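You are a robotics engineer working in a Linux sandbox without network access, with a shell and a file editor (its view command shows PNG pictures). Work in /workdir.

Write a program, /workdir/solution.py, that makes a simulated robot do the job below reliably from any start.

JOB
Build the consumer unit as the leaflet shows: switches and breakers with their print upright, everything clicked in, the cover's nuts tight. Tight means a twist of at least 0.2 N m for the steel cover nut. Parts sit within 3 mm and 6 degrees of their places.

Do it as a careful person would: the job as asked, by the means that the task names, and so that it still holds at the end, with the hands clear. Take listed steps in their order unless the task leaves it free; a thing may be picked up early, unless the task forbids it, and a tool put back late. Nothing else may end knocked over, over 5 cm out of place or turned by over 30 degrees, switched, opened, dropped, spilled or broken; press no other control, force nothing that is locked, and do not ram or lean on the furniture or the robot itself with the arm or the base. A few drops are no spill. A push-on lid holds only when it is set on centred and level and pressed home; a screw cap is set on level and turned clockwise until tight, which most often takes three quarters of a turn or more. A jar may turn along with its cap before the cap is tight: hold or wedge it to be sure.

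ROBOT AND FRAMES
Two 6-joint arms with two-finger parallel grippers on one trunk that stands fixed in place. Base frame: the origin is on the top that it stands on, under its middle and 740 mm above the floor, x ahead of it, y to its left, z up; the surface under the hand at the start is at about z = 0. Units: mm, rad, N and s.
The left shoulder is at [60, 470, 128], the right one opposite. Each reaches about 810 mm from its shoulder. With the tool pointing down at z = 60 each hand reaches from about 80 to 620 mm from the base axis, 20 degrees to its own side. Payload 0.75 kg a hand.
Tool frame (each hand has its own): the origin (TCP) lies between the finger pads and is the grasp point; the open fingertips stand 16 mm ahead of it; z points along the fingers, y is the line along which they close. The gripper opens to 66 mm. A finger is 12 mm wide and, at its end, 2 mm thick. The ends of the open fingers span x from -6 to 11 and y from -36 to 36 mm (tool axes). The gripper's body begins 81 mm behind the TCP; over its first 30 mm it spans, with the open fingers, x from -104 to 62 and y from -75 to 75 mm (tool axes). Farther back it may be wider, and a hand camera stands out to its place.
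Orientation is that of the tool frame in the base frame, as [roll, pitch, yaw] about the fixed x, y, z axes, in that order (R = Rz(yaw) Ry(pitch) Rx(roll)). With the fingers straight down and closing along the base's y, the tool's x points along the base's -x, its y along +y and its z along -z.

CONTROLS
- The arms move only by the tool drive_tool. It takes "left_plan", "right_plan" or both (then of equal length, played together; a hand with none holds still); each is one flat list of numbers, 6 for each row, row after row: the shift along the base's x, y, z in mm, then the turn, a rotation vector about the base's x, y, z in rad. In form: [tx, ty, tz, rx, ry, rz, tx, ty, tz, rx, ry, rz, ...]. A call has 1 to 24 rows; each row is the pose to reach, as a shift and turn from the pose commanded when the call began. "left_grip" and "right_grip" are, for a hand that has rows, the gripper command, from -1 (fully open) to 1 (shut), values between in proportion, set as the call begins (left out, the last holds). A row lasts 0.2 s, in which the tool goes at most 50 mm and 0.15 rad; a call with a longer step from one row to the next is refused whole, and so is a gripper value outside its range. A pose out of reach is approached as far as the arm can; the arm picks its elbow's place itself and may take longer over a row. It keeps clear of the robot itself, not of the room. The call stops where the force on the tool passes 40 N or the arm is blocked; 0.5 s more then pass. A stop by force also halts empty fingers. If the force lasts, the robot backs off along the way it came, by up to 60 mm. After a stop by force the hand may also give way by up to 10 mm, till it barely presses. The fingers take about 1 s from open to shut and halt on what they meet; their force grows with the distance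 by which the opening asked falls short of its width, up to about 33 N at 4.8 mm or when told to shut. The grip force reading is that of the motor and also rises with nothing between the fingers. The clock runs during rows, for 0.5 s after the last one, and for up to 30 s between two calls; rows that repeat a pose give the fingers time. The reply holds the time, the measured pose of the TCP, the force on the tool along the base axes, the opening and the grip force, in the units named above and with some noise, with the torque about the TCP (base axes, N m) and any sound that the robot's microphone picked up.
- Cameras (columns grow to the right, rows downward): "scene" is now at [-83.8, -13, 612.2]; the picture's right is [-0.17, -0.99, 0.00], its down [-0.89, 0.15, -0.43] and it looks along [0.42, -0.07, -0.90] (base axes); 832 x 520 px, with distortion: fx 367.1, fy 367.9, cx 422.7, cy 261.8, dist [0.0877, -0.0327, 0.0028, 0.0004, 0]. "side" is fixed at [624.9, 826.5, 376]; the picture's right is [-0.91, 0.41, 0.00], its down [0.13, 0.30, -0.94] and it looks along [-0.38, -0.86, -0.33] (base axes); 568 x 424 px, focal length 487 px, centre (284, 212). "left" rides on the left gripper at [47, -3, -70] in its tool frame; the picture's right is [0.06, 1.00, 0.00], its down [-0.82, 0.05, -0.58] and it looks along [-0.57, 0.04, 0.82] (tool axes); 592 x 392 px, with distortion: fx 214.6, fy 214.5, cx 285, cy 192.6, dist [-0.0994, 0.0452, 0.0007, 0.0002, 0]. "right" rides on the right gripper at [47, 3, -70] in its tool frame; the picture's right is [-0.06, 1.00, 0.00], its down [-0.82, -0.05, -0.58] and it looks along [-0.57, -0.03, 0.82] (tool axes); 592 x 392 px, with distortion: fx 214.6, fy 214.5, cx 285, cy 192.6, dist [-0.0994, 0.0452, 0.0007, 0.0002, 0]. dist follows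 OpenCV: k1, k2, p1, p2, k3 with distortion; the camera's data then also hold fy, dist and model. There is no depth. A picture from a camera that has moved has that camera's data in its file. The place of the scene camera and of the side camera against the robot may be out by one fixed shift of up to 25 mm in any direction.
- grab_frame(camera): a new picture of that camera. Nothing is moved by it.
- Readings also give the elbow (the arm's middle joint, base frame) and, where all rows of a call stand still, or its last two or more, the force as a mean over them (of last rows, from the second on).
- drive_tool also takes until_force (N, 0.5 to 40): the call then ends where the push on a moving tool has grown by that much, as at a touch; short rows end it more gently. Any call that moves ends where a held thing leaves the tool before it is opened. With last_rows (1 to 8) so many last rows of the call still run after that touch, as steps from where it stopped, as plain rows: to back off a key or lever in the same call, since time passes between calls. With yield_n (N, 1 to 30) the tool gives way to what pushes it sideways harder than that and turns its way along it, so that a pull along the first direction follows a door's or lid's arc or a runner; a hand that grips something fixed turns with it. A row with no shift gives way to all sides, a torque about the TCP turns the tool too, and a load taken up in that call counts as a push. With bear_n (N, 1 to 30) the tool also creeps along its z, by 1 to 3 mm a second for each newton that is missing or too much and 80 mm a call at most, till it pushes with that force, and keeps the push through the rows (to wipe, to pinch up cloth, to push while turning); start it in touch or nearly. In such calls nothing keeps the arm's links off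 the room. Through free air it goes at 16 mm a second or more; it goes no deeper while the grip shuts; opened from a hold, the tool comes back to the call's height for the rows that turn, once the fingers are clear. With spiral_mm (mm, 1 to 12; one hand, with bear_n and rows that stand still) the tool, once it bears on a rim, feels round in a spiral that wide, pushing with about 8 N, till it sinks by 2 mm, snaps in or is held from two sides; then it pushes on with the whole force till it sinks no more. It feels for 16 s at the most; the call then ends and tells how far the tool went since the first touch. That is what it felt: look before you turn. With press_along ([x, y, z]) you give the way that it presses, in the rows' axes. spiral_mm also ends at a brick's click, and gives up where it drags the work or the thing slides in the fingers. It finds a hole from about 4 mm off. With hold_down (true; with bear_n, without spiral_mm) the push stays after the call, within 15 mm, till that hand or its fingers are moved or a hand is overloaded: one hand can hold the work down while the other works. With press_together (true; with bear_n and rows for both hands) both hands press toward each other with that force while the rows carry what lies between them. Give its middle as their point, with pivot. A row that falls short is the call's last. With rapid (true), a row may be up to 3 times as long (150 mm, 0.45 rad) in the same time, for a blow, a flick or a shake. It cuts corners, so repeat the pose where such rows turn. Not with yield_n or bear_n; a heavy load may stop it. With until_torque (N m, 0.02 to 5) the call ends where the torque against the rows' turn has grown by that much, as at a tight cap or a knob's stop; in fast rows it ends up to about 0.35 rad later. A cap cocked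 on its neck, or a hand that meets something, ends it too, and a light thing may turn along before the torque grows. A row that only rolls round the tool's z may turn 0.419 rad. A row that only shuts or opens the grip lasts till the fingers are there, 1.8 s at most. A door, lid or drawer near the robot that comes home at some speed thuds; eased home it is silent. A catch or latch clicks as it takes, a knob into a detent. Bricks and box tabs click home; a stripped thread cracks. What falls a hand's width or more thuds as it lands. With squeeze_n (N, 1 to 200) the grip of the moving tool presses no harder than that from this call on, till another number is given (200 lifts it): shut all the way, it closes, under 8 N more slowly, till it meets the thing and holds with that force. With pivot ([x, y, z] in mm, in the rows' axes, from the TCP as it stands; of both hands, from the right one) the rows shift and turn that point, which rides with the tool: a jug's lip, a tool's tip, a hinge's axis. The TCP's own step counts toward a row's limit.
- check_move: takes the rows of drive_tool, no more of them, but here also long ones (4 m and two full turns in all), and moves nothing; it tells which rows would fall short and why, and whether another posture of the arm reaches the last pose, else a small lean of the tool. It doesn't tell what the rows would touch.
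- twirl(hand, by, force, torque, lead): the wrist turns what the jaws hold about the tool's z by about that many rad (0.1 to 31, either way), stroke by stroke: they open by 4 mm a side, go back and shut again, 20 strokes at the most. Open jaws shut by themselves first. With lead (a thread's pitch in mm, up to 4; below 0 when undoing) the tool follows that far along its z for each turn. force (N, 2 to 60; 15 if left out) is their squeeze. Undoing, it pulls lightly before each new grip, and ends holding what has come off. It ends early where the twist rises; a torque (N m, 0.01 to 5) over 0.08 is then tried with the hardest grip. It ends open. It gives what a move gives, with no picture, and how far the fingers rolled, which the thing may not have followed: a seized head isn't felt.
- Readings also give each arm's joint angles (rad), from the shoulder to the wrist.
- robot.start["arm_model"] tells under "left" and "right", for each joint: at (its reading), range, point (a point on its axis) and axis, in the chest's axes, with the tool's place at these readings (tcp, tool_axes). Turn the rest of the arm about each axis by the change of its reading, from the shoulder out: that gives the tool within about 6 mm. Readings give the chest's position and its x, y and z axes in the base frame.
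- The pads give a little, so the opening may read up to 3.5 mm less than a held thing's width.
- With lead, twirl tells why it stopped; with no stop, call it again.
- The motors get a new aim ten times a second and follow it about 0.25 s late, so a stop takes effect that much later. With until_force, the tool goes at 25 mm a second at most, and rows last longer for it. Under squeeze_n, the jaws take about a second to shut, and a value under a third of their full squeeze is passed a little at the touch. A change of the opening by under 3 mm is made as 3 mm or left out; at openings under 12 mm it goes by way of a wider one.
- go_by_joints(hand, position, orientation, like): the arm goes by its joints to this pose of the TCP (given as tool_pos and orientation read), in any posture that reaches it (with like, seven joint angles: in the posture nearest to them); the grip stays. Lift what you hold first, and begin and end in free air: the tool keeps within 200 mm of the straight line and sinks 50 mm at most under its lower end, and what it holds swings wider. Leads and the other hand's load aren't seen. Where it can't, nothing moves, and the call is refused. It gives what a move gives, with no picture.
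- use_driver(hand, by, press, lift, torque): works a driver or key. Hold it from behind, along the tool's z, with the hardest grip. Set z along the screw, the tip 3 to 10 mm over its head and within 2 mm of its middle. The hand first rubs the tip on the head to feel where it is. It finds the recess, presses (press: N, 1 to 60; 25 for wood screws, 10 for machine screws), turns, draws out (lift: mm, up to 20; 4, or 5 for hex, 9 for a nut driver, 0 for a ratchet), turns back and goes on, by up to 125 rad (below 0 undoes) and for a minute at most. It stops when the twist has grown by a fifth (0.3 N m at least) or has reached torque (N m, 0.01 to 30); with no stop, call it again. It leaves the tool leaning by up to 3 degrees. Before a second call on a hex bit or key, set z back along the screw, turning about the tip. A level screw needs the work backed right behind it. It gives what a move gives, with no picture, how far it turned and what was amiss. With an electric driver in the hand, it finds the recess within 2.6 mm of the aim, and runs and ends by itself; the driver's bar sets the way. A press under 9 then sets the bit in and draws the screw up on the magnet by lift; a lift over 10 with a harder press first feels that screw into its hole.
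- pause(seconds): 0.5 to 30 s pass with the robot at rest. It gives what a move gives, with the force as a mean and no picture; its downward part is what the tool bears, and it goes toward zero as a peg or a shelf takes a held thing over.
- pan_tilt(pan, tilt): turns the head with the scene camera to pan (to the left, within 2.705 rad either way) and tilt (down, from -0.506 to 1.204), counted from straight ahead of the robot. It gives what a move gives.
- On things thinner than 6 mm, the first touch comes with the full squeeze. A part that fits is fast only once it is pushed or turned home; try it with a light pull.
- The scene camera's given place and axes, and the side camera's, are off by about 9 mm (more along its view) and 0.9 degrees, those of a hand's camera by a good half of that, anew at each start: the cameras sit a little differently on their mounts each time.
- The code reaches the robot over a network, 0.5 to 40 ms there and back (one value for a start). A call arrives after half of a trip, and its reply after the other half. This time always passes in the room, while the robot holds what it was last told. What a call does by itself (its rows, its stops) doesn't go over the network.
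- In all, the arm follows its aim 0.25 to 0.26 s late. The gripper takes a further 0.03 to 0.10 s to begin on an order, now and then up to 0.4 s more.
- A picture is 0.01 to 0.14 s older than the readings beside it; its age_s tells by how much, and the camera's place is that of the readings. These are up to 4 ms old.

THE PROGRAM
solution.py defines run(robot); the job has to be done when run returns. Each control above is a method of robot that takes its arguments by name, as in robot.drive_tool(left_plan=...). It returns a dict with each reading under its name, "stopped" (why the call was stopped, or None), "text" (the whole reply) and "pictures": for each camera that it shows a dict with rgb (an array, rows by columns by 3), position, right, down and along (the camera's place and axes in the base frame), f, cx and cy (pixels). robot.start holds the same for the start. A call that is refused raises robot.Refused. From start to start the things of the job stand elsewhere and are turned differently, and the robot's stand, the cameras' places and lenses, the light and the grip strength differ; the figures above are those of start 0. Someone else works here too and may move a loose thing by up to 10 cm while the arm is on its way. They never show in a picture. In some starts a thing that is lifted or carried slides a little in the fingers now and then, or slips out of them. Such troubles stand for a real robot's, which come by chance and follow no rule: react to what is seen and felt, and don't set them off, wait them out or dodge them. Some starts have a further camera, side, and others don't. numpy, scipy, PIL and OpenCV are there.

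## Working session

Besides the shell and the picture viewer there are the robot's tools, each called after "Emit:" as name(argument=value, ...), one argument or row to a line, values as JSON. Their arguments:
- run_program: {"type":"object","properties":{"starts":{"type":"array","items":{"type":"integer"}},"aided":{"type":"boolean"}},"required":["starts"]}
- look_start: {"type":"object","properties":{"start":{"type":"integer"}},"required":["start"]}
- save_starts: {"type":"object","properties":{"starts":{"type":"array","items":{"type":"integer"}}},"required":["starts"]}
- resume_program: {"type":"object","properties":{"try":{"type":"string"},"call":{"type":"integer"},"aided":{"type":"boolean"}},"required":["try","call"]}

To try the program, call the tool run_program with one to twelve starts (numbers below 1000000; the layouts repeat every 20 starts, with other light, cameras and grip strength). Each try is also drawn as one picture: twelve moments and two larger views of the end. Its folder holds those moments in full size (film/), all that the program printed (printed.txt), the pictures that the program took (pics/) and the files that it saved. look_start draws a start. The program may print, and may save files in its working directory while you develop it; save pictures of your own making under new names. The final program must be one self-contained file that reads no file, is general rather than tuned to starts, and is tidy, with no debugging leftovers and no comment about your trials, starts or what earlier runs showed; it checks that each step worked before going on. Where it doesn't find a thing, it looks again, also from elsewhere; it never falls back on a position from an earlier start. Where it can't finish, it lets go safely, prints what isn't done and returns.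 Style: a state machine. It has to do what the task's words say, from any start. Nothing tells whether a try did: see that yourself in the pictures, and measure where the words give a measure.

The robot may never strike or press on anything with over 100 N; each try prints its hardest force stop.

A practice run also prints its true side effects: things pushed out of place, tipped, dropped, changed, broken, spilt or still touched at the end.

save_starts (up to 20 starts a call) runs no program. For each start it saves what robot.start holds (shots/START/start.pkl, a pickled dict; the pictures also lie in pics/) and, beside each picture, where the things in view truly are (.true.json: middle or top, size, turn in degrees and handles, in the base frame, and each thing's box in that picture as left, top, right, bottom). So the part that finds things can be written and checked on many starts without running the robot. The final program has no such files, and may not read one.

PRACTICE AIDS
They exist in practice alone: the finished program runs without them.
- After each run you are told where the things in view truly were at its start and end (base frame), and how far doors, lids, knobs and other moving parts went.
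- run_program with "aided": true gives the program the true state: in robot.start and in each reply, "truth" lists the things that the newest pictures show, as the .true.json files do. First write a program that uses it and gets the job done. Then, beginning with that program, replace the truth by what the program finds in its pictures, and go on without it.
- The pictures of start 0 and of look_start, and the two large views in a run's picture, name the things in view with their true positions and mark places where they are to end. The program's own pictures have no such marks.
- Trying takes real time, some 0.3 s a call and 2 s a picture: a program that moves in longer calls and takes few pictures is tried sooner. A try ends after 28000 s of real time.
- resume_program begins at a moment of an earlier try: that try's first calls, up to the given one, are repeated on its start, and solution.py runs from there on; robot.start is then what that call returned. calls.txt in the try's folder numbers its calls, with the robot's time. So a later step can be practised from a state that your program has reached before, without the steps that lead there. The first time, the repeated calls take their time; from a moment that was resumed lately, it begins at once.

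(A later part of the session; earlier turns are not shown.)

```bash
cd /workdir; cat src/j_job.py
```

```text
# ---------------------------------------------------------------- the job

HEAD_AIMS = ((0.0, 1.0), (0.3, 0.95), (-0.3, 0.95))
SWEEP = np.array([(x, y, 0) for y in (0, 230, -230, 420, -420) for x in (380, 200, 550)])
PRESSES = (20, 28, 35, 46)
WRIST_ANGLES = np.linspace(-2.78, 2.78, 33)
NUT_OPENING, NUT_PITCH, TIGHT = 32.5, 1.0, 0.42
PATIENCE = 130


class Job:
    """The state machine: each state is a method that does one thing and returns the next state.

    spent counts the states that the step at hand has gone through, and reopened the times that a
    built-in part has been pressed again.
    """

    def __init__(self, robot):
        self.scene = Scene()
        self.rig = Rig(robot, self.scene)
        self.part = self.in_the_way = self.move = self.stroke = None
        self.seating = self.tight = False
        self.last_seen = TABLE.mean(0)
        self.spent, self.reopened = collections.Counter(), collections.Counter()

    def run(self):
        state = self.prepare
        while state:
            self.spent[state.__name__] += 1
            if self.spent.total() > PATIENCE or self.spent['prepare'] > 6 or self.spent['search'] > 6:
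                state = self.give_up
            try:
                state = state()
            except (Setback, np.linalg.LinAlgError) as setback:
                print(f'Setback: {setback}')
                state = self.recover

    @property
    def wanted(self):
        return self.scene.steps[0][0]

    @property
    def holder(self):
        return next((arm for arm in self.rig.arms if arm.held), None)

    @property
    def clicked(self):
        """Whether the part is at its seat and was heard to click in."""
        return self.seating and self.part.kind.entry.clicks and self.rig.heard_click

    @property
    def on_stud(self):
        """Whether the part is a nut that no hand carries and that may have caught the thread."""
        return self.part.kind is NUT and not self.holder and self.is_in(self.part)

    @property
    def stays(self):
        """Whether the part must not be lifted."""
        return self.on_stud or self.part in self.reopened

    # Finding things

    def prepare(self):
        """Clears the head's view, and finds the mat, the base and the parts in it."""
        scene = self.scene
        for arm in self.rig.arms:
            arm.jump(arm.home)
        view = self.rig.overview(HEAD_AIMS[(self.spent['prepare'] - 1) % len(HEAD_AIMS)])
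        if not scene.bench and (sighting := view.find_bench()):
            scene.bench = view.adopt(sighting)
        if not scene.bench or not (sighting := next(view.find([BASE], TABLE.mean(0), 620), None)):
            return self.prepare
        scene.base = view.adopt(sighting)
        view.take_stock(TABLE.mean(0), 620, False)
        return self.choose

    def calibrate(self):
        """Lets a hand find its fingers and the base, which ties its camera and its arm to the rest."""
        arm, base = next(arm for arm in self.rig.arms if not arm.calibrated), self.scene.base
        for distance in (190, 150, 220):
            self.rig.aim_at(base.middle - 30 * UP, distance, [arm])
            if self.rig.look(arm).track(base):
                arm.calibrated = True
                return self.choose
        raise Setback(f'the {arm.side} hand does not see the base')

    def survey(self):
        """Looks from the head for what has been moved, or is still missing."""
        scene = self.scene
        if self.spent['recover'] > 1:
            self.rig.park()
        view = self.rig.overview()
        for thing in scene.things:
            if not thing.parent and (view.surface(thing).match < 0.7 or thing is scene.base and self.spent['recover']):
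                view.follow_up(thing)
        view.take_stock(TABLE.mean(0), 620, True)
        return self.plan if self.holder else self.choose

    def choose(self):
        """Takes a part for the next step, leaving its like to the last seat of that kind; else one that may be it."""
        scene = self.scene
        if not all(arm.calibrated for arm in self.rig.arms):
            return self.calibrate
        self.in_the_way = None
        parts = [part for part in scene.parts if part.kind is self.wanted] or [
            part for part in scene.parts if part.kind in FAMILY[self.wanted] and not part.vantages
            and (scene.missing(part.kind) < 0 or self.spent['search'] > 1)]
        if all(part.misses > 1 + self.spent['search'] for part in parts):
            return self.search
        seats = [scene.base.pose @ seat for kind, seat in scene.steps if kind is self.wanted]
        self.part = min(parts, key=lambda part: (not self.is_in(part), part.misses // 2,
                                                 part.middle @ (seats[-1] - seats[0])[:3, 3]))
        return self.plan if self.part.parent else self.inspect

    def search(self):
        """Looks for a missing part, in turn from the head and with the hands all over the table."""
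        kind, scene, rig = self.wanted, self.scene, self.rig
        if self.spent['search'] % 2:
            rig.park()
            rig.overview().take_stock(TABLE.mean(0), 620, True)
            return self.choose
        seat, missing = scene.base.pose @ scene.steps[0][1], scene.missing(kind)
        view = rig.look(rig.aim_at(seat[:3, 3], 130, rig.arms))
        view.follow_up(scene.base)
        sighting = Sighting(view, kind, shifted(seat, 3 * UP), spread(5, 10), view.placed(), tries=3)
        if sighting.good and sighting.fit.match > 0.8:
            scene.parts.append(view.adopt(sighting))
        for spot in [np.append(self.last_seen[:2], 0), *sorted(SWEEP, key=lambda spot: norm(spot[:2] - self.last_seen[:2]))]:
            if scene.missing(kind) < missing:
                break
            rig.look(rig.aim_at(spot, 160, rig.arms)).take_stock(spot, 170, True)
        return self.choose

    def inspect(self):
        """Has a close look at the part and at what stands round it, and more looks if that leaves doubt."""
        part, scene = self.part, self.scene
        arm = self.rig.aim_at(part.middle, 65 + 0.7 * part.kind.shape.radius, self.rig.arms,
                              functools.partial(scene.blindness, part))
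        view, eye = self.rig.look(arm), arm.camera.pose[:3, 3]
        part.vantages.append(eye)
        if not view.find_again(part, 20) and not view.find_again(part, 130):
            if len(part.vantages) % 2:
                return self.inspect
            self.lose(part)
            return self.choose
        for other in scene.things:
            if other is not part and norm(other.middle - part.middle) < 70 + other.kind.shape.radius:
                view.follow_up(other)
        if part.untold(eye) > 0.12 and len(part.vantages) < 3:
            return self.inspect
        return self.plan

    def lose(self, part):
        self.last_seen = part.middle
        self.scene.parts.remove(part)

    # Moving a part

    def next_move(self, seat):
        setbacks = self.spent['recover'] + self.part.misses // 2 + self.spent['set_down'] // 4
        for least in (1.0, -1.5):
            if move := Planner(self.scene, self.rig.arms, self.part, seat, least, setbacks, self.stays).next_move():
                return move
        return None

    def plan(self):
        """Finds the next move toward the seat; for a wrong part in the hand, or one in the way, toward a free spot."""
        part = self.part
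        if part.kind is not self.wanted and not self.holder and part is not self.in_the_way:
            return self.choose
        self.move = self.next_move(self.scene.steps[0][1] if part.kind is self.wanted else None)
        if self.move:
            return getattr(self, self.move.action)
        if self.holder or self.stays or part is self.in_the_way:
            raise Setback(f'no way was found to move the {part.kind.name}')
        return self.make_room

    def make_room(self):
        """Turns to one of the nearest neighbours of a part that can't be gripped."""
        beads = apply(self.part.pose, self.part.kind.beads)
        gaps = {other: other.kind.shape.distance(apply(inverse(other.pose), beads)).min()
                for other in self.scene.parts if other is not self.part}
        near = sorted((other for other in gaps if gaps[other] < 50), key=gaps.get)
        if not near or self.spent['make_room'] % 3 == 1:
            raise Setback(f'no way was found to move the {self.part.kind.name}')
        self.part = self.in_the_way = near[self.spent['make_room'] // 3 % len(near)]
        return self.inspect

    def pick(self):
        (_, arm, grip, station, _), part, rig = self.move, self.part, self.rig
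        part.local = part.local @ inverse(part.pose) @ station.at
        rig.travel(arm, station.empty.path[-1])
        if self.on_stud:
            return self.regrip
        part.misses += 1
        if not self.spot(arm) and not self.stays:
            return self.inspect
        station = Station(rig.room(arm, part), arm.side, part.kind, part.pose, grip, station.least - 1, not self.stays)
        if np.isinf(station.cost) or self.on_stud:
            return self.plan
        self.grasp(arm, grip, station.opening)
        if self.stays or self.is_in(part) and np.isfinite(grip.seating):
            self.move, self.seating = self.move._replace(station=station), True
            return self.regrip if part.kind is NUT else self.press
        arm.follow(np.vstack([arm.q, station.laden.path[1:]]), 12)
        self.watch(arm)
        return self.plan

    def spot(self, arm):
        """Measures the part from a hand, with the base if it is in there, and tells whether it showed."""
        view = self.rig.look(arm)
        if self.scene.over_base(self.part.kind, self.part.pose):
            self.scene.base.loosen(spread((1, 1, 0), (0, 0, 0.4)))
            view.track(self.scene.base, NUDGE)
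        return view.track(self.part, spread(4, 8) if self.part.parent else NUDGE)

    def grasp(self, arm, grip, opening):
        """Brings the open fingers round the part, under the camera's eye, and shuts them."""
        part, tool = self.part, grip.tool
        before = shifted(tool, -(reach_in(part.kind, tool) + 4) * tool[:3, 2])
        arm.jaws(opening)
        arm.glide([part.pose @ before])
        if not self.rig.look(arm).track(part, NUDGE):
            raise Setback(f'the {part.kind.name} is not where it was')
        arm.align(arm.tool, part.pose @ before, sizes((2.5, 1.5, 4), 2.5), 3)
        arm.glide([part.pose @ shifted(tool, -3 * tool[:3, 2])])
        self.rig.look(arm).track(part, NUDGE)
        arm.align(arm.tool, part.pose @ tool, sizes((1.0, 1.2, 1.3), 1.5))
        arm.jaws(0)
        if not -4.5 < arm.opening - grip.width < 3:
            raise Setback(f'the fingers shut to {arm.opening} mm on the {part.kind.name}')
        held = inverse(arm.tool.pose) @ part.pose
        held = pose(rot_between(held[:3, :3] @ tool[:3, 1], Y)) @ shifted(held, -Y * apply(held, tool[:3, 3])[1])
        self.rig.other(arm).held = None
        part.put(held, spread((1.5, 0.5, 1.5), (1.5, 4, 1.5)), arm.tool)
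        arm.held, arm.grip, part.misses = part, grip, 0

    def watch(self, arm):
        """Checks that the part is still in the fingers, measures how it sits there, and returns the view."""
        part, view = arm.held, self.rig.look(arm)
        about_tips = lever(part.local[:3, 3] - TIP)
        part.loosen(about_tips @ spread((0.5, 0.1, 0.5), (0.3, 1.5, 0.3)) @ about_tips.T)
        if arm.emptied:
            raise Setback(f'the {part.kind.name} has left the fingers')
        seen = any(view.track(part, about_tips @ spread((5, 0.5, 5), (3, swing, 3)) @ about_tips.T) for swing in (10, 30))
        part.misses = 0 if seen else part.misses + 1
        return view

    def let_go(self, arm, opening):
        """Opens the fingers and draws them off the part."""
        part = self.part
        arm.held = None
        arm.jaws(opening)
        way = Exit(self.rig.room(arm, part), arm.side, part.kind, part.pose, arm.tool.pose, arm.opening, False)
        if way.path is None:
            arm.glide([shifted(arm.tool.pose, -40 * arm.tool.pose[:3, 2])])
        else:
            arm.follow(way.path, 12)

    def set_down(self):
        (_, arm, _, station, _), part, at = self.move, self.part, self.move.station.at
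        self.rig.travel(arm, station.laden.path[-1])
        self.watch(arm)
        if self.has_slid():
            return self.plan
        arm.glide([shifted(at, 6 * UP) @ inverse(part.local)])
        arm.align(part, shifted(at, 6 * UP), sizes((5, 5, 3), (1.5, 1.5, 180)), 3)
        if arm.lower(part, shifted(at, -2 * UP)) > 7:
            raise Setback(f'the {part.kind.name} does not come down')
        part.put(*self.scene.laid(part.kind, at[:3, :3], part.middle, 3, 4))
        self.in_the_way = None
        self.let_go(arm, station.opening)
        return self.plan if self.rig.look(arm).track(part, NUDGE) else self.inspect

    def has_slid(self):
        """Whether the part sits so differently in the fingers that the planned move no longer holds."""
        return (np.abs(difference(inverse(self.part.local), self.move.grip.tool)) > sizes(4, 6)).any()

    def hand_over(self):
        giver, (_, taker, grip, _, _), part, rig = self.move.arm, self.move.taker, self.part, self.rig
        rig.travel(giver, joints_for(giver.side, self.move.station.tool))
        self.watch(giver)
        station = Station(rig.room(taker, part), taker.side, part.kind, part.pose, grip, 1.0, lifts=False)
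        if np.isinf(station.cost):
            raise Setback(f'the {taker.side} hand has no room to take the {part.kind.name}')
        rig.travel(taker, station.empty.path[-1])
        if not rig.look(taker).track(part, spread(4, 8)):
            raise Setback(f'the {taker.side} hand does not see the {part.kind.name}')
        self.grasp(taker, grip, station.opening)
        self.let_go(giver, giver.grip.width + 12)
        self.watch(taker)
        return self.plan

    # Building it in

    def seat_of(self, part):
        """The pose in the base, among those that look the same, at which a part would be seated."""
        seats, local = self.scene.steps[0][1] @ part.kind.same, inverse(self.scene.base.pose) @ part.pose
        return seats[(seats[:, :3, :3] * local[:3, :3]).sum((1, 2)).argmax()]

    def off_seat(self, part):
        """The step from its seat to where a part is, in the base's axes."""
        step = difference(inverse(self.scene.base.pose) @ part.pose, self.seat_of(part))
        return step * (1, 1, 1, 1, 1, not part.kind.round)

    def is_in(self, part):
        """Whether a part is inside what guides it to its seat."""
        step, limits = self.off_seat(part), sizes((4, 4, 99), 7) * (2 if part.kind.round else 1)
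        return part.kind is self.wanted and step[2] < part.kind.entry.inside and (np.abs(step) < limits).all()

    def over_seat(self, offset):
        """The held part's pose at an offset from its seat."""
        return self.scene.base.pose @ shifted(self.seat_of(self.part), offset + X * self.part.kind.entry.aside)

    def find_seat(self, arm):
        """Measures the held part and the base in one picture, and returns the view."""
        base, view = self.scene.base, self.watch(arm)
        base.loosen(spread((0.3, 0.3, 0), (0, 0, 0.1)))
        if not view.track(base, NUDGE):
            raise Setback('the base is not where it was')
        if self.part.misses > 1:
            arm.grip = arm.grip._replace(seating=np.inf)
        if self.part.misses:
            raise Setback(f'the {self.part.kind.name} is not made out in the fingers')
        return view

    def seat(self):
        """Brings the part over its seat, making sure once more that it is the right one and the right way round."""
        arm, part = self.move.arm, self.part
        self.rig.travel(arm, self.move.station.laden.path[-1])
        view = self.find_seat(arm)
        if part.kind.flips:
            known = view.sight(part)
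            best = view.best_way_round(view.sight(part, in_doubt=True), part)
            if best.good and best.rank > known.rank + 0.15 * abs(known.rank):
                part.kind, part.local = best.kind, inverse(arm.tool.pose) @ best.pose
                arm.grip = arm.grip._replace(tool=inverse(part.local))
                return self.plan
        if self.has_slid():
            return self.plan
        aside, low = 6 * X * (part.kind in MODULES), part.kind.entry.meets + 6
        heights = (max(self.off_seat(part)[2] - 10, low + 5), low)
        arm.glide([self.over_seat(aside + height * UP) @ inverse(part.local) for height in heights])
        self.seating, self.rig.heard_click = True, False
        return self.insert

    def insert(self):
        """Lines the part up just above what guides it in and lowers it; each new attempt aims a little differently."""
        arm, part, attempt = self.move.arm, self.part, self.spent['insert'] - 1
        entry, stray = part.kind.entry, rot_z(2.4 * attempt) @ Y * min(attempt, 1)
        for _ in range(3):
            self.find_seat(arm)
            before = arm.linkage.q
            arm.align(part, self.over_seat(stray + (entry.meets + 3) * UP), entry.tolerance)
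            if norm(arm.linkage.q - before) < 0.02:
                break
        if entry.meets < 10 or arm.lower(part, self.over_seat(stray + (entry.meets - 6) * UP)) < 4:
            arm.lower(part, self.over_seat(stray - 2.5 * UP))
        if self.clicked:
            return self.press
        self.find_seat(arm)
        if not self.is_in(part) or part.kind in MODULES and self.off_seat(part)[2] > 1.8 + 0.5 * attempt:
            return self.lift
        return self.regrip if part.kind is NUT else self.press

    def lift(self):
        """Lifts a part that did not go in, to try again; every third time it is gripped anew."""
        arm, part = self.move.arm, self.part
        arm.glide([shifted(arm.tool.pose, (part.kind.entry.meets + 4 - min(self.off_seat(part)[2], 4)) * UP)], 5, False)
        if self.spent['lift'] % 3 and np.isfinite(arm.actual_grip().seating):
            return self.insert
        arm.grip = arm.grip._replace(seating=np.inf)
        raise Setback(f'the {part.kind.name} does not go into its seat')

    def press(self):
        """Presses the part home, harder and harder till it clicks or gives way to the side.

        One that should click and doesn't is in turn left there to be gripped anew, and lifted out.
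        """
        arm, part = self.move.arm, self.part
        start, force = self.off_seat(part), 0
        for wanted in PRESSES if part.kind.entry.clicks else PRESSES[:1]:
            force += np.clip(wanted - arm.force[2], 0, 16) if force else wanted
            if self.clicked or arm.bear(force) or norm((self.off_seat(part) - start)[:2]) > 3:
                break
        arm.bear(2)
        return self.release if self.clicked or self.spent['press'] % 2 or not part.kind.entry.clicks else self.lift

    def regrip(self):
        """Leaves the nut on its stud, turns the wrist back above it, and takes it anew, square and well down."""
        arm, part, base = self.move.arm, self.part, self.scene.base
        arm.bear(0)
        arm.held, arm.grip = None, NUT.grips[0]
        part.put(shifted(self.seat_of(part), max(self.off_seat(part)[2], 0) * UP), spread((0.4, 0.4, 1.2), 1), base)
        arm.jaws(NUT_OPENING)
        self.stroke = self.free_stroke(arm)
        arm.glide([self.round_nut(arm, 12)])
        arm.roll(self.stroke[0])
        if self.spot(arm) and not self.is_in(part):
            raise Setback('the nut is not on its stud')
        arm.align(arm.tool, self.round_nut(arm, 12), sizes((1.8, 1.8, 9), (3, 3, 180)), 2)
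        arm.glide([self.round_nut(arm, 0)])
        arm.align(arm.tool, self.round_nut(arm, 0), sizes((1, 1, 1.1), (1.5, 1.5, 180)), 4)
        arm.jaws(0)
        if not arm.emptied:
            return self.tighten
        if self.off_seat(part)[2] > 1.5:
            part.local = self.seat_of(part)
        else:
            part.put(part.pose, spread(3, 3))
        raise Setback('the fingers have missed the nut')

    def round_nut(self, arm, above):
        """The tool's pose, turned as it is but square to the stud, with the fingers round the nut or that far above."""
        seat, tool = self.scene.base.pose @ self.seat_of(self.part), arm.tool.pose
        height = self.off_seat(self.part)[2] + arm.grip.tool[2, 3] + above
        return pose(rot_between(tool[:3, 2], -seat[:3, 2]) @ tool[:3, :3], apply(seat, height * UP))

    def free_stroke(self, arm):
        """The wrist's first and last angle at which the fingers can open round the nut and keep off the switches."""
        path = np.tile(joints_for(arm.side, self.round_nut(arm, 0)), (len(WRIST_ANGLES), 1))
        path[:, 5] = WRIST_ANGLES
        gaps = self.rig.room(arm, self.part).clearance(*beads_at(arm.side, path, arm.beads()))
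        return WRIST_ANGLES[gaps > min(3.5, np.median(gaps) - 0.1)][[0, -1]]

    def tighten(self):
        """Gives the nut a stroke, a slow one if it is nearly down; the wrist's torque tells when it is tight.

        A nut that goes round and round is taken to be upside down, and lifted off.
        """
        arm, part, down = self.move.arm, self.part, self.off_seat(self.part)[2] < 3
        arm.bear(3.5)
        for angle in (self.stroke.mean(), self.stroke[1]):
            if (arm.roll(angle, 0.12 if down else 0.4, until_torque=0.2) or arm.twist > 0.3) and arm.wring(TIGHT):
                self.tight = down
                return self.release
            if arm.emptied:
                raise Setback('the fingers have slipped off the nut')
        part.local = shifted(part.local, -NUT_PITCH * np.ptp(self.stroke) / (2 * pi) * UP)
        if self.spent['tighten'] % 18:
            return self.regrip
        part.put(inverse(arm.tool.pose) @ part.pose @ NUT.flips[0], spread(1.5, 2), arm.tool)
        arm.held, arm.grip = part, Grip(inverse(part.local), arm.grip.width, np.inf)
        raise Setback('the nut does not catch the thread')

    def release(self):
        part, seat = self.part, self.seat_of(self.part)
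        part.put(seat, spread(2, 3), self.scene.base)
        self.let_go(self.move.arm, NUT_OPENING - 2.5 if part.kind is NUT else self.move.station.opening)
        return self.check

    def check(self):
        """Makes sure that the part has clicked in or is screwed down or, unless it should click, is seen in its seat."""
        part = self.part
        seen = self.spot(self.move.arm) and (np.abs(self.off_seat(part)) < sizes((3, 3, 3.5), 6)).all()
        if not (self.clicked or self.tight or part in self.reopened or seen and not part.kind.entry.clicks):
            raise Setback(f'the {part.kind.name} is not home')
        return self.tick_off

    def tick_off(self):
        """Ends a step. While a latch that has popped is still undone, the parts near where it was heard are pressed again."""
        scene, rig = self.scene, self.rig
        scene.build_in(self.part)
        self.spent.clear()
        self.part, self.seating, self.tight, rig.heard_click = None, False, False, False
        for part in scene.parts:
            part.vantages.clear()
        latched = [part for part in scene.built if part.kind.entry.clicks]
        if rig.latches < len(latched) and self.reopened.total() < 6:
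            self.part = min(latched, key=lambda part: 25 * self.reopened[part] + norm(rig.popped_at - part.middle[:2], axis=1).min())
            self.reopened[self.part] += 1
            scene.reopen(self.part)
            return self.plan
        return self.survey if scene.steps else self.finish

    # When things go wrong, and at the end

    def recover(self):
        """Gets the hands clear, so that the step can be taken up again from what is seen."""
        if not self.scene.base:
            return self.prepare
        done = self.clicked or self.tight or self.part in self.reopened
        if done and self.holder:
            return self.release
        if self.part and self.part.parent is self.scene.base and not self.stays:
            self.part.put(self.part.pose, spread(3, 3))
        if arm := self.holder:
            arm.jaws(0)
            if arm.emptied:
                arm.held = None
                self.lose(self.part)
        for arm in sorted(self.rig.arms, key=lambda arm: bool(arm.held)):
            self.rig.withdraw(arm)
        self.seating = False
        return self.tick_off if done else self.survey

    def give_up(self):
        """Sets down what a hand holds, and tells what is not done."""
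        for _ in range(3):
            with contextlib.suppress(Setback):
                if self.holder:
                    self.rig.withdraw(self.holder)
                    self.move = self.next_move(None)
                    if self.move:
                        getattr(self, self.move.action)()
        with contextlib.suppress(Setback):
            if arm := self.holder:
                arm.lower(arm.held, arm.held.kind.resting(arm.held.pose[:3, :3], arm.held.middle, 0))
                self.let_go(arm, OPEN)
        print('Not done:', ', '.join(kind.name for kind, _ in self.scene.steps))
        return self.finish()

    def finish(self):
        if self.rig.latches < sum(part.kind.entry.clicks for part in self.scene.built):
            print('Not done: a part has come out of its latch')
        with contextlib.suppress(Setback):
            if self.scene.base:
                self.rig.park()
        return None


def run(robot):
    Job(robot).run()
```

```bash
cd /workdir; cat src/f_view.py
```

```text
# ---------------------------------------------------------------- looking

TABLE = np.array([(85, -540), (670, 540)])
NUDGE = spread((5, 5, 0), (0, 0, 3))


def on_table(points):
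    """Whether points lie over the table, and off the feet of the arms and of the camera's post."""
    flat = points[..., :2]
    feet = np.min([norm(flat - foot[:2], axis=-1) for foot in (*SHOULDERS.values(), np.zeros(2))], 0)
    return ((flat > TABLE[0]) & (flat < TABLE[1])).all(-1) & (feet > 125)


class Camera(Frame):
    def __init__(self, belief, name, local, doubt, parent=None):
        super().__init__(belief, local, doubt, parent)
        self.name, self.gains = name, np.ones(3)

    def balance(self, colours):
        """Sets the gains so that the bright, nearly grey ones among these colours come out grey."""
        for width in (0.22, 0.1):
            red, blue, bright = tints(colours)
            grey = colours[(np.hypot(red, blue) < width) & (bright > 110) & (bright < 235)]
            if len(grey) > 20:
                change = np.median(grey[:, 1:2] / grey, axis=0)
                self.gains, colours = self.gains * change, colours * change


class Scene:
    """The things that are known, the ground under them, and the steps that are left."""

    def __init__(self):
        self.belief, self.steps = Belief(), list(STEPS)
        self.bench, self.base, self.parts, self.built = None, None, [], []

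    @property
    def things(self):
        return [self.base] * bool(self.base) + self.parts

    def missing(self, kind):
        """How many more parts of a kind the steps call for than are known and not in doubt."""
        return sum(step[0] is kind for step in self.steps) - sum(part.kind is kind and part.misses < 2 for part in self.parts)

    def build_in(self, part):
        """Ticks a step off, and makes its part one with the base."""
        part.put(self.steps.pop(0)[1], spread(1, 1), self.base)
        self.parts.remove(part)
        self.built.append(part)
        self.base.kind = unit_of(self.built)

    def reopen(self, part):
        """Makes a built-in part one of its own again, and its step the next."""
        self.steps.insert(0, (part.kind, part.local))
        self.built.remove(part)
        self.parts.append(part)
        self.base.kind = unit_of(self.built)

    def ground(self, points, margin=0):
        points = np.asarray(points, float)[..., :2]
        if not self.bench:
            return np.zeros(points.shape[:-1])
        local = (points - self.bench.pose[:2, 3]) @ self.bench.pose[:2, :2]
        return MAT_TOP * ((local > BENCH.shape.low[:2] - margin) & (local < BENCH.shape.high[:2] + margin)).all(-1)

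    def over_base(self, kind, T):
        """Whether a part at a pose reaches in over the base's rim."""
        if not kind.entry:
            return False
        local = apply(inverse(self.base.pose) @ T, kind.beads)
        return (np.abs(local[:, :2]) < BASE.shape.high[:2] - 6).all(1).any()

    def laid(self, kind, R, middle, shift, turn):
        """Where a thing comes to rest over a point, and the doubt about that, which is more on the mat's edge."""
        T = kind.resting(R, middle, 0)
        hull = apply(T, kind.shape.hull)
        feet = hull[hull[:, 2] < MAT_TOP - 1]
        under = self.ground(feet + 4 * unit(feet - feet.mean(0)))
        if np.ptp(under) == 0:
            tilt = min(0.4, 17 / kind.shape.radius)
            return shifted(T, UP * under[0]), spread((shift, shift, 0.35), (tilt, tilt, turn))
        tilt = min(12, 450 / np.ptp(feet[:, :2], axis=0).min())
        return shifted(T, UP * (under.mean() + self.ground(middle)) / 2), spread((shift, shift, 4), (tilt, tilt, turn))

    def blindness(self, part, eye):
        """How poor the view of a part is from a place: hidden, untelling, or the same as an earlier one."""
        points = apply(part.pose, part.kind.shape.face[:20]) - eye
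        others = [(thing.kind.shape, shifted(thing.pose, -eye)) for thing in self.things if thing is not part]
        hidden = (cast(others, unit(points))[0] < norm(points, axis=1)).mean()
        return 4 * hidden + 8 * part.untold(eye) + 2 * sum(norm(eye - vantage) < 70 for vantage in part.vantages)

    def settle(self, part):
        """Corrects the belief by the fact that a loose part touches the ground and doesn't sink into it."""
        if not part.kind.entry or part.parent or self.over_base(part.kind, part.pose):
            return
        for _ in range(3):
            points = apply(part.pose, part.kind.beads)
            least, most = (points[:, 2] - self.ground(points, margin) for margin in (2.5, -2.5))
            gaps = least if least.min() > 0 else most
            if least.min() > 1.5 or most.min() < -1:
                self.belief.update(part.slopes(points[gaps.argmin()])[2:3], np.eye(1), -gaps.min(keepdims=True))


class Sighting:
    """A kind of part, fitted to a picture from a guess at its pose, and how well it suits the picture.

    If its kind is in doubt, its twins are tried too, and a nut has to show its hole. rank is its merit
    against the same part the other way round, for which a nut's hub, if it should show, counts most.
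    """

    def __init__(self, view, kind, guess, doubt, others, in_doubt=False, tries=1):
        eye, picture, fits = view.camera.pose, view.picture, []
        into = lever(np.zeros(3), eye[:3, :3].T)
        for seed in range(tries):
            fits.append(Fit(picture, kind.shape, inverse(eye) @ guess, into @ doubt @ into.T + spread(0.2, 0.1), others, seed))
            if fits[-1].match > 0.88 or not fits[-1].searched:
                break
        fit = max(fits, key=lambda fit: fit.match)
        if in_doubt and kind in TWINS:
            kind = max(TWINS[kind], key=lambda twin: Surface(picture, twin.shape, fit.pose, others, 66.1).evidence)
        self.kind, self.fit, self.pose = kind, fit, eye @ fit.pose
        self.surface = Surface(picture, kind.shape, fit.pose, others)
        if in_doubt and kind is NUT:
            fit.match *= min(1.0, self.ring(0, 4) / 0.8)
        spare = fit.match - (0.8 if kind is NUT else 0.7)
        self.good = spare > 0 and self.surface.match + min(spare, 0.1) > 0.6 and fit.support > 10
        self.merit = self.surface.evidence + 8 * (fit.hits - 0.6) @ (fit.outline.length * fit.outline.weight)
        self.merit *= 0.8 if kind.rare[kind.stance_of(self.pose)] else 1
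        if kind.round:
            self.merit *= fit.match ** (5 if kind is NUT else 1) / mottling(picture, kind.shape, fit.pose)
        self.rank = self.merit * (5 * self.ring(6, 8) ** 2 if kind is NUT and inverse(fit.pose)[2, 3] < 0 else 1)

    def ring(self, inner, outer):
        """The share of a round part's edges between two radii that show."""
        radii = norm(self.fit.outline.points[:, :2], axis=1)
        hits = self.fit.hits[(radii > inner) & (radii < outer)]
        return hits.sum() / (len(hits) + 0.12)


class Guesses:
    """A kind's stances over spots on the ground, scored by how much of the free picture they explain."""

    def __init__(self, view, kind, spots, pitch, free, rare):
        shape, picture = kind.shape, view.picture
        self.picture, self.kind, self.into = picture, kind, inverse(view.camera.pose)
        turned = (self.into[:3, :3] @ kind.stances).transpose(1, 0, 2)
        paint, edges = shape.face_paint[:80], np.flatnonzero(shape.sharp & ~shape.drawn)
        self.area = np.float32(shape.face_area * np.bincount(shape.face_paint)[paint] / np.bincount(paint)[paint])
        materials, layer = np.unique(paint, return_inverse=True)
        self.worth = np.array([picture.evidence(material) for material in materials])
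        self.layer = np.int32(layer * len(free))
        self.face, self.normal = (np.float32(turned @ v[:80].T) for v in (shape.face - shape.middle, shape.face_normal))
        edges = edges[np.argsort(shape.edge_lot[edges])[:110]]
        self.edge, self.run, self.left, self.right = (np.float32(turned @ v[edges].T) for v in (
            shape.edge - shape.middle, unit(shape.run), shape.left, shape.right))

        spots = np.column_stack([spots, view.scene.ground(spots)])
        around = spots + np.vstack([np.eye(3)[:2], -np.eye(3)[:2], [0, 0, 0]])[:, None] * shape.radius / 3
        around = apply(self.into, around + UP * kind.heights.mean())
        at = picture.index(*picture.pixel(*around.T))
        likely = ((self.worth[np.bincount(layer).argmax(), at] > 0.3) & free[at]).any(1)
        distance = np.median(norm(around[:, likely], axis=2)) if likely.any() else 1000
        self.edges = picture.edges(int(np.clip(0.8 * pitch * picture.f / distance, 2, 12)))
        stances = np.flatnonzero(rare | ~kind.rare)
        self.stance = np.tile(stances, likely.sum())
        self.middle = np.repeat(spots[likely], len(stances), 0) + kind.heights[self.stance, None] * UP
        self.score = np.zeros(len(self.stance))
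        for count, least in ((16, 0.1), (48, 0.3)):
            self.keep(self.by_colour(np.arange(len(self.score)), free, count)[1] > least)
        self.rescore(np.arange(len(self.score)), free)

    def keep(self, which):
        self.stance, self.middle, self.score = self.stance[which], self.middle[which], self.score[which]

    def batches(self, rows):
        """The guesses, some at a time: their stances, their middles and the directions from these to the camera."""
        for i in range(0, len(rows), 500):
            middle = np.float32(apply(self.into, self.middle[rows[i:i + 500]]))
            yield slice(i, i + 500), self.stance[rows[i:i + 500]], middle.T[..., None], -unit(middle).T[..., None]

    def by_colour(self, rows, free, count=80):
        """The evidence of the faces, and that for each square mm of them."""
        score, whole = np.zeros((2, len(rows)))
        for part, stance, middle, sight in self.batches(rows):
            area = np.maximum((self.normal[:, stance, :count] * sight).sum(0), 0) * self.area[:count]
            at = self.picture.index(*self.picture.pixel(*(middle + self.face[:, stance, :count])))
            score[part] = (area * free.take(at) * self.worth.take(self.layer[:count] + at)).sum(1)
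            whole[part] = area.sum(1)
        return score, score / (whole + 1)

    def by_edges(self, rows, free):
        """The share of the edges that show."""
        share = np.zeros(len(rows))
        for part, stance, middle, sight in self.batches(rows):
            left, right = ((normal[:, stance] * sight).sum(0) > 0 for normal in (self.left, self.right))
            points, run = middle + self.edge[:, stance], self.run[:, stance]
            u, v = run[:2] - points[:2] * (run[2] / np.maximum(points[2], 1))
            at, length = self.picture.index(*self.picture.pixel(*points)), np.sqrt(u * u + v * v + 1e-6)
            weight = ((left != right) + np.float32(0.3) * (left & right)) * length
            hits = (self.edges[0].take(at) * (v * v - u * u) - self.edges[1].take(at) * 2 * u * v) / length ** 2
            share[part] = (np.where(free.take(at), np.maximum(hits, 0), 0.25) * weight).sum(1) / (weight.sum(1) + 1e-6)
        return share

    def rescore(self, rows, free):
        colour, density = self.by_colour(rows, free)
        self.score[rows] = 0
        rows, colour = rows[density > 0.3], colour[density > 0.3]
        self.score[rows] = colour * np.maximum(self.by_edges(rows, free) - 0.15, 0) ** 1.5
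        self.keep(self.score > 0)

    def take(self, place, reach):
        """Takes the guesses near a place out, and yields the best of those that differ."""
        near = norm(self.middle[:, :2] - place[:2], axis=1) < reach
        rows, chosen = np.flatnonzero(near), []
        for row in rows[np.argsort(-self.score[rows])][:150]:
            R, middle = self.kind.stances[self.stance[row]], self.middle[row]
            if all(norm(middle - at) > 0.7 * reach or self.kind.turn_between(R, other) > 0.45 for other, at in chosen):
                chosen.append((R, middle))
                yield self.score[row] * 0.93 ** len(chosen), self.kind, R, middle
        self.keep(~near)


class View:
    """One picture, and what it tells about the scene. robot lists the shapes of the arms with their poses."""

    def __init__(self, scene, camera, shot, robot):
        self.scene, self.camera, self.shot = scene, camera, shot
        self.picture = Picture(shot, camera.gains)
        self.robot = [(shape, inverse(camera.pose) @ T) for shape, T in robot]

    def placed(self, without=None):
        into = inverse(self.camera.pose)
        return self.robot + [(thing.kind.shape, into @ thing.pose) for thing in self.scene.things if thing is not without]

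    def slopes(self, frame, point):
        return (frame.slopes(point) if frame else 0) - self.camera.slopes(point)

    def doubt(self, frame, point):
        slopes = self.slopes(frame, point)
        return slopes @ self.scene.belief.covariance @ slopes.T

    def sight(self, thing, slack=np.zeros((6, 6)), in_doubt=False):
        into = lever(np.zeros(3), thing.parent.pose[:3, :3]) if thing.parent else np.eye(6)
        doubt = self.doubt(thing, thing.pose[:3, 3]) + into @ slack @ into.T
        return Sighting(self, thing.kind, thing.pose, doubt, self.placed(thing), in_doubt, 3)

    def take(self, thing, fit):
        """Lets a fit of a thing correct the belief."""
        eye, distance = self.camera.pose, norm(fit.pose[:3, 3])
        floor = spread(0.1 + 0.0006 * distance, 0.1 + 5 / fit.shape.radius)
        floor[:3, :3] += np.outer(fit.pose[:3, 3], fit.pose[:3, 3]) * (0.002 + 0.1 / fit.shape.radius) ** 2
        softer = np.linalg.inv(np.eye(6) + fit.information @ floor)
        pull = fit.pull + fit.information @ difference(fit.pose, inverse(eye) @ thing.pose)
        slopes = lever(np.zeros(3), eye[:3, :3].T) @ self.slopes(thing, thing.pose[:3, 3])
        self.scene.belief.update(slopes, softer @ fit.information, softer @ pull)

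    def track(self, thing, slack=None):
        """Corrects the belief by a thing where it is expected, or shifted within a slack; tells whether it showed."""
        sighting = self.sight(thing)
        if slack is not None and not (sighting.good and sighting.fit.match > 0.85):
            wider = self.sight(thing, slack)
            if wider.good and (not sighting.good or wider.fit.match > sighting.fit.match + 0.04):
                sighting = wider
                thing.loosen(slack)
        if sighting.good:
            self.take(thing, sighting.fit)
            self.scene.settle(thing)
        return sighting.good

    def best_way_round(self, sighting, thing):
        """A sighting of a thing, or a better one with the thing turned end for end."""
        rivals = [Sighting(self, sighting.kind, sighting.pose @ flip, spread(2.5, 3), self.placed(thing), True, 2)
                  for flip in sighting.kind.flips]
        return max([sighting, *rivals], key=lambda rival: (rival.good, rival.rank))

    def on_ground(self, pixels):
        """Where the rays through pixels meet the table; far off for those that don't."""
        rays, eye = self.picture.rays(pixels) @ self.camera.pose[:3, :3].T, self.camera.pose[:3, 3]
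        return eye[:2] + rays[..., :2] * eye[2] / np.maximum(-rays[..., 2:], 1e-3)

    def over_table(self):
        """Every third pixel of those that show the table or what lies on it."""
        pixels = np.mgrid[:self.picture.width:3, :self.picture.height:3].reshape(2, -1).T
        return pixels[on_table(self.on_ground(pixels)) & self.picture.usable(pixels)]

    def find_bench(self):
        picture, pixels = self.picture, self.over_table()
        blue = picture.suits([MATERIAL['mat']])[MATERIAL['mat']].reshape(picture.valid.shape) > 0.5
        pixels = pixels[cv2.erode(blue.astype(np.uint8), np.ones((5, 5))).take(picture.index(*pixels.T)) > 0]
        if len(pixels) < 200:
            return None
        middle, size, angle = cv2.minAreaRect(np.float32(self.on_ground(pixels)))
        R = rot_z((radians(angle) + pi / 2 * (size[0] < size[1])) % pi - pi)
        guess = pose(R, np.array([*middle, MAT_TOP]) - R[:, 1] * BENCH.shape.middle[1])
        sighting = Sighting(self, BENCH, guess, spread((15, 15, 1), (0.1, 0.1, 2)) + self.doubt(None, guess[:3, 3]), [])
        return sighting if sighting.fit.match > 0.55 else None

    def free(self, without):
        """The pixels that neither the robot nor a known thing covers."""
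        placed = self.placed(without) + [(BENCH.shape, inverse(self.camera.pose) @ self.scene.bench.pose)]
        solids = [apply(T, corners) for shape, T in placed for corners, material in shape.solids
                  if material not in ('mat', 'wood')]
        return (self.picture.valid & ~self.picture.covered(solids, 1)).ravel()

    def find(self, kinds, centre, radius, without=None, rare=False, patience=4):
        """Yields the best sighting at each place near a point where something unexplained looks like these kinds."""
        scene, size = self.scene, kinds[0].shape.radius
        pitch, reach = max(4.0, size / 11), 8 + 0.3 * size
        spots = np.mgrid[-radius:radius:pitch, -radius:radius:pitch].reshape(2, -1).T
        spots = spots[(norm(spots, axis=1) <= radius) & on_table(spots + centre[:2])] + centre[:2]
        free = self.free(without)
        lists = [Guesses(self, kind, spots, pitch, free, rare) for kind in kinds]
        while patience and any(len(guesses.score) for guesses in lists):
            first = max(lists, key=lambda guesses: guesses.score.max(initial=0))
            place = first.middle[first.score.argmax()]
            tries = sorted((guess for guesses in lists for guess in guesses.take(place, reach)), key=lambda t: -t[0])
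            sightings, others = [], self.placed(without)
            for score, kind, R, middle in tries[:8]:
                if score > 0.3 * tries[0][0]:
                    guess, doubt = scene.laid(kind, R, middle, pitch, 8)
                    doubt += self.doubt(scene.bench, guess[:3, 3])
                    sightings.append(Sighting(self, kind, guess, doubt, others, in_doubt=True))
            best = max(sightings, key=lambda sighting: sighting.merit)
            if not best.good:
                patience -= 1
                continue
            yield best
            free = self.free(without)
            for guesses in lists:
                guesses.rescore(np.flatnonzero(norm(guesses.middle - place, axis=1) < 170), free)

    def adopt(self, sighting, thing=None):
        """Makes a sighting a new loose thing, or the new state of a known one, and returns that."""
        scene, kind = self.scene, sighting.kind
        up = sighting.pose[:3, :3] @ kind.stances[kind.stance_of(sighting.pose), 2]
        local, doubt = scene.laid(kind, rot_between(up, UP) @ sighting.pose[:3, :3],
                                  apply(sighting.pose, kind.shape.middle), 50, 20)
        askew = max(0.0, math.acos(min(up[2], 1)) - radians(3))
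        doubt += spread((0, 0, askew * kind.shape.radius), math.degrees(askew))
        if scene.over_base(kind, sighting.pose):
            local, doubt = sighting.pose, spread(10, 10)
        thing = thing or Thing(scene.belief, kind, local, doubt)
        thing.kind = kind
        thing.put(local, doubt)
        self.take(thing, sighting.fit)
        scene.settle(thing)
        return thing

    def find_again(self, thing, radius):
        """Looks afresh at what lies near a thing's place, and tells whether it is there."""
        kinds = FAMILY.get(thing.kind, [thing.kind])
        sightings = [self.sight(thing, in_doubt=True),
                     *itertools.islice(self.find(kinds, thing.middle, radius, thing, True, 2), 1)]
        best = self.best_way_round(max(sightings, key=lambda sighting: (sighting.good, sighting.merit)), thing)
        return best.good and bool(self.adopt(best, thing))

    def surface(self, thing):
        return Surface(self.picture, thing.kind.shape, inverse(self.camera.pose) @ thing.pose, self.placed(thing))

    def follow_up(self, thing):
        """Tracks a loose thing whose place is in plain view; looks round for it if it has gone, and at last forgets it."""
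        if self.surface(thing).share > 0.5:
            thing.misses = 0 if self.track(thing, NUDGE) or self.find_again(thing, 130) else thing.misses + 1
            if thing.misses > 2 and thing in self.scene.parts:
                self.scene.parts.remove(thing)

    def take_stock(self, centre, radius, rare):
        """Adopts the missing parts that show near a point."""
        for family in FAMILIES:
            found = self.find(family, centre, radius, rare=rare)
            while max(map(self.scene.missing, family)) > 0 and (sighting := next(found, None)):
                self.scene.parts.append(self.adopt(sighting))
```

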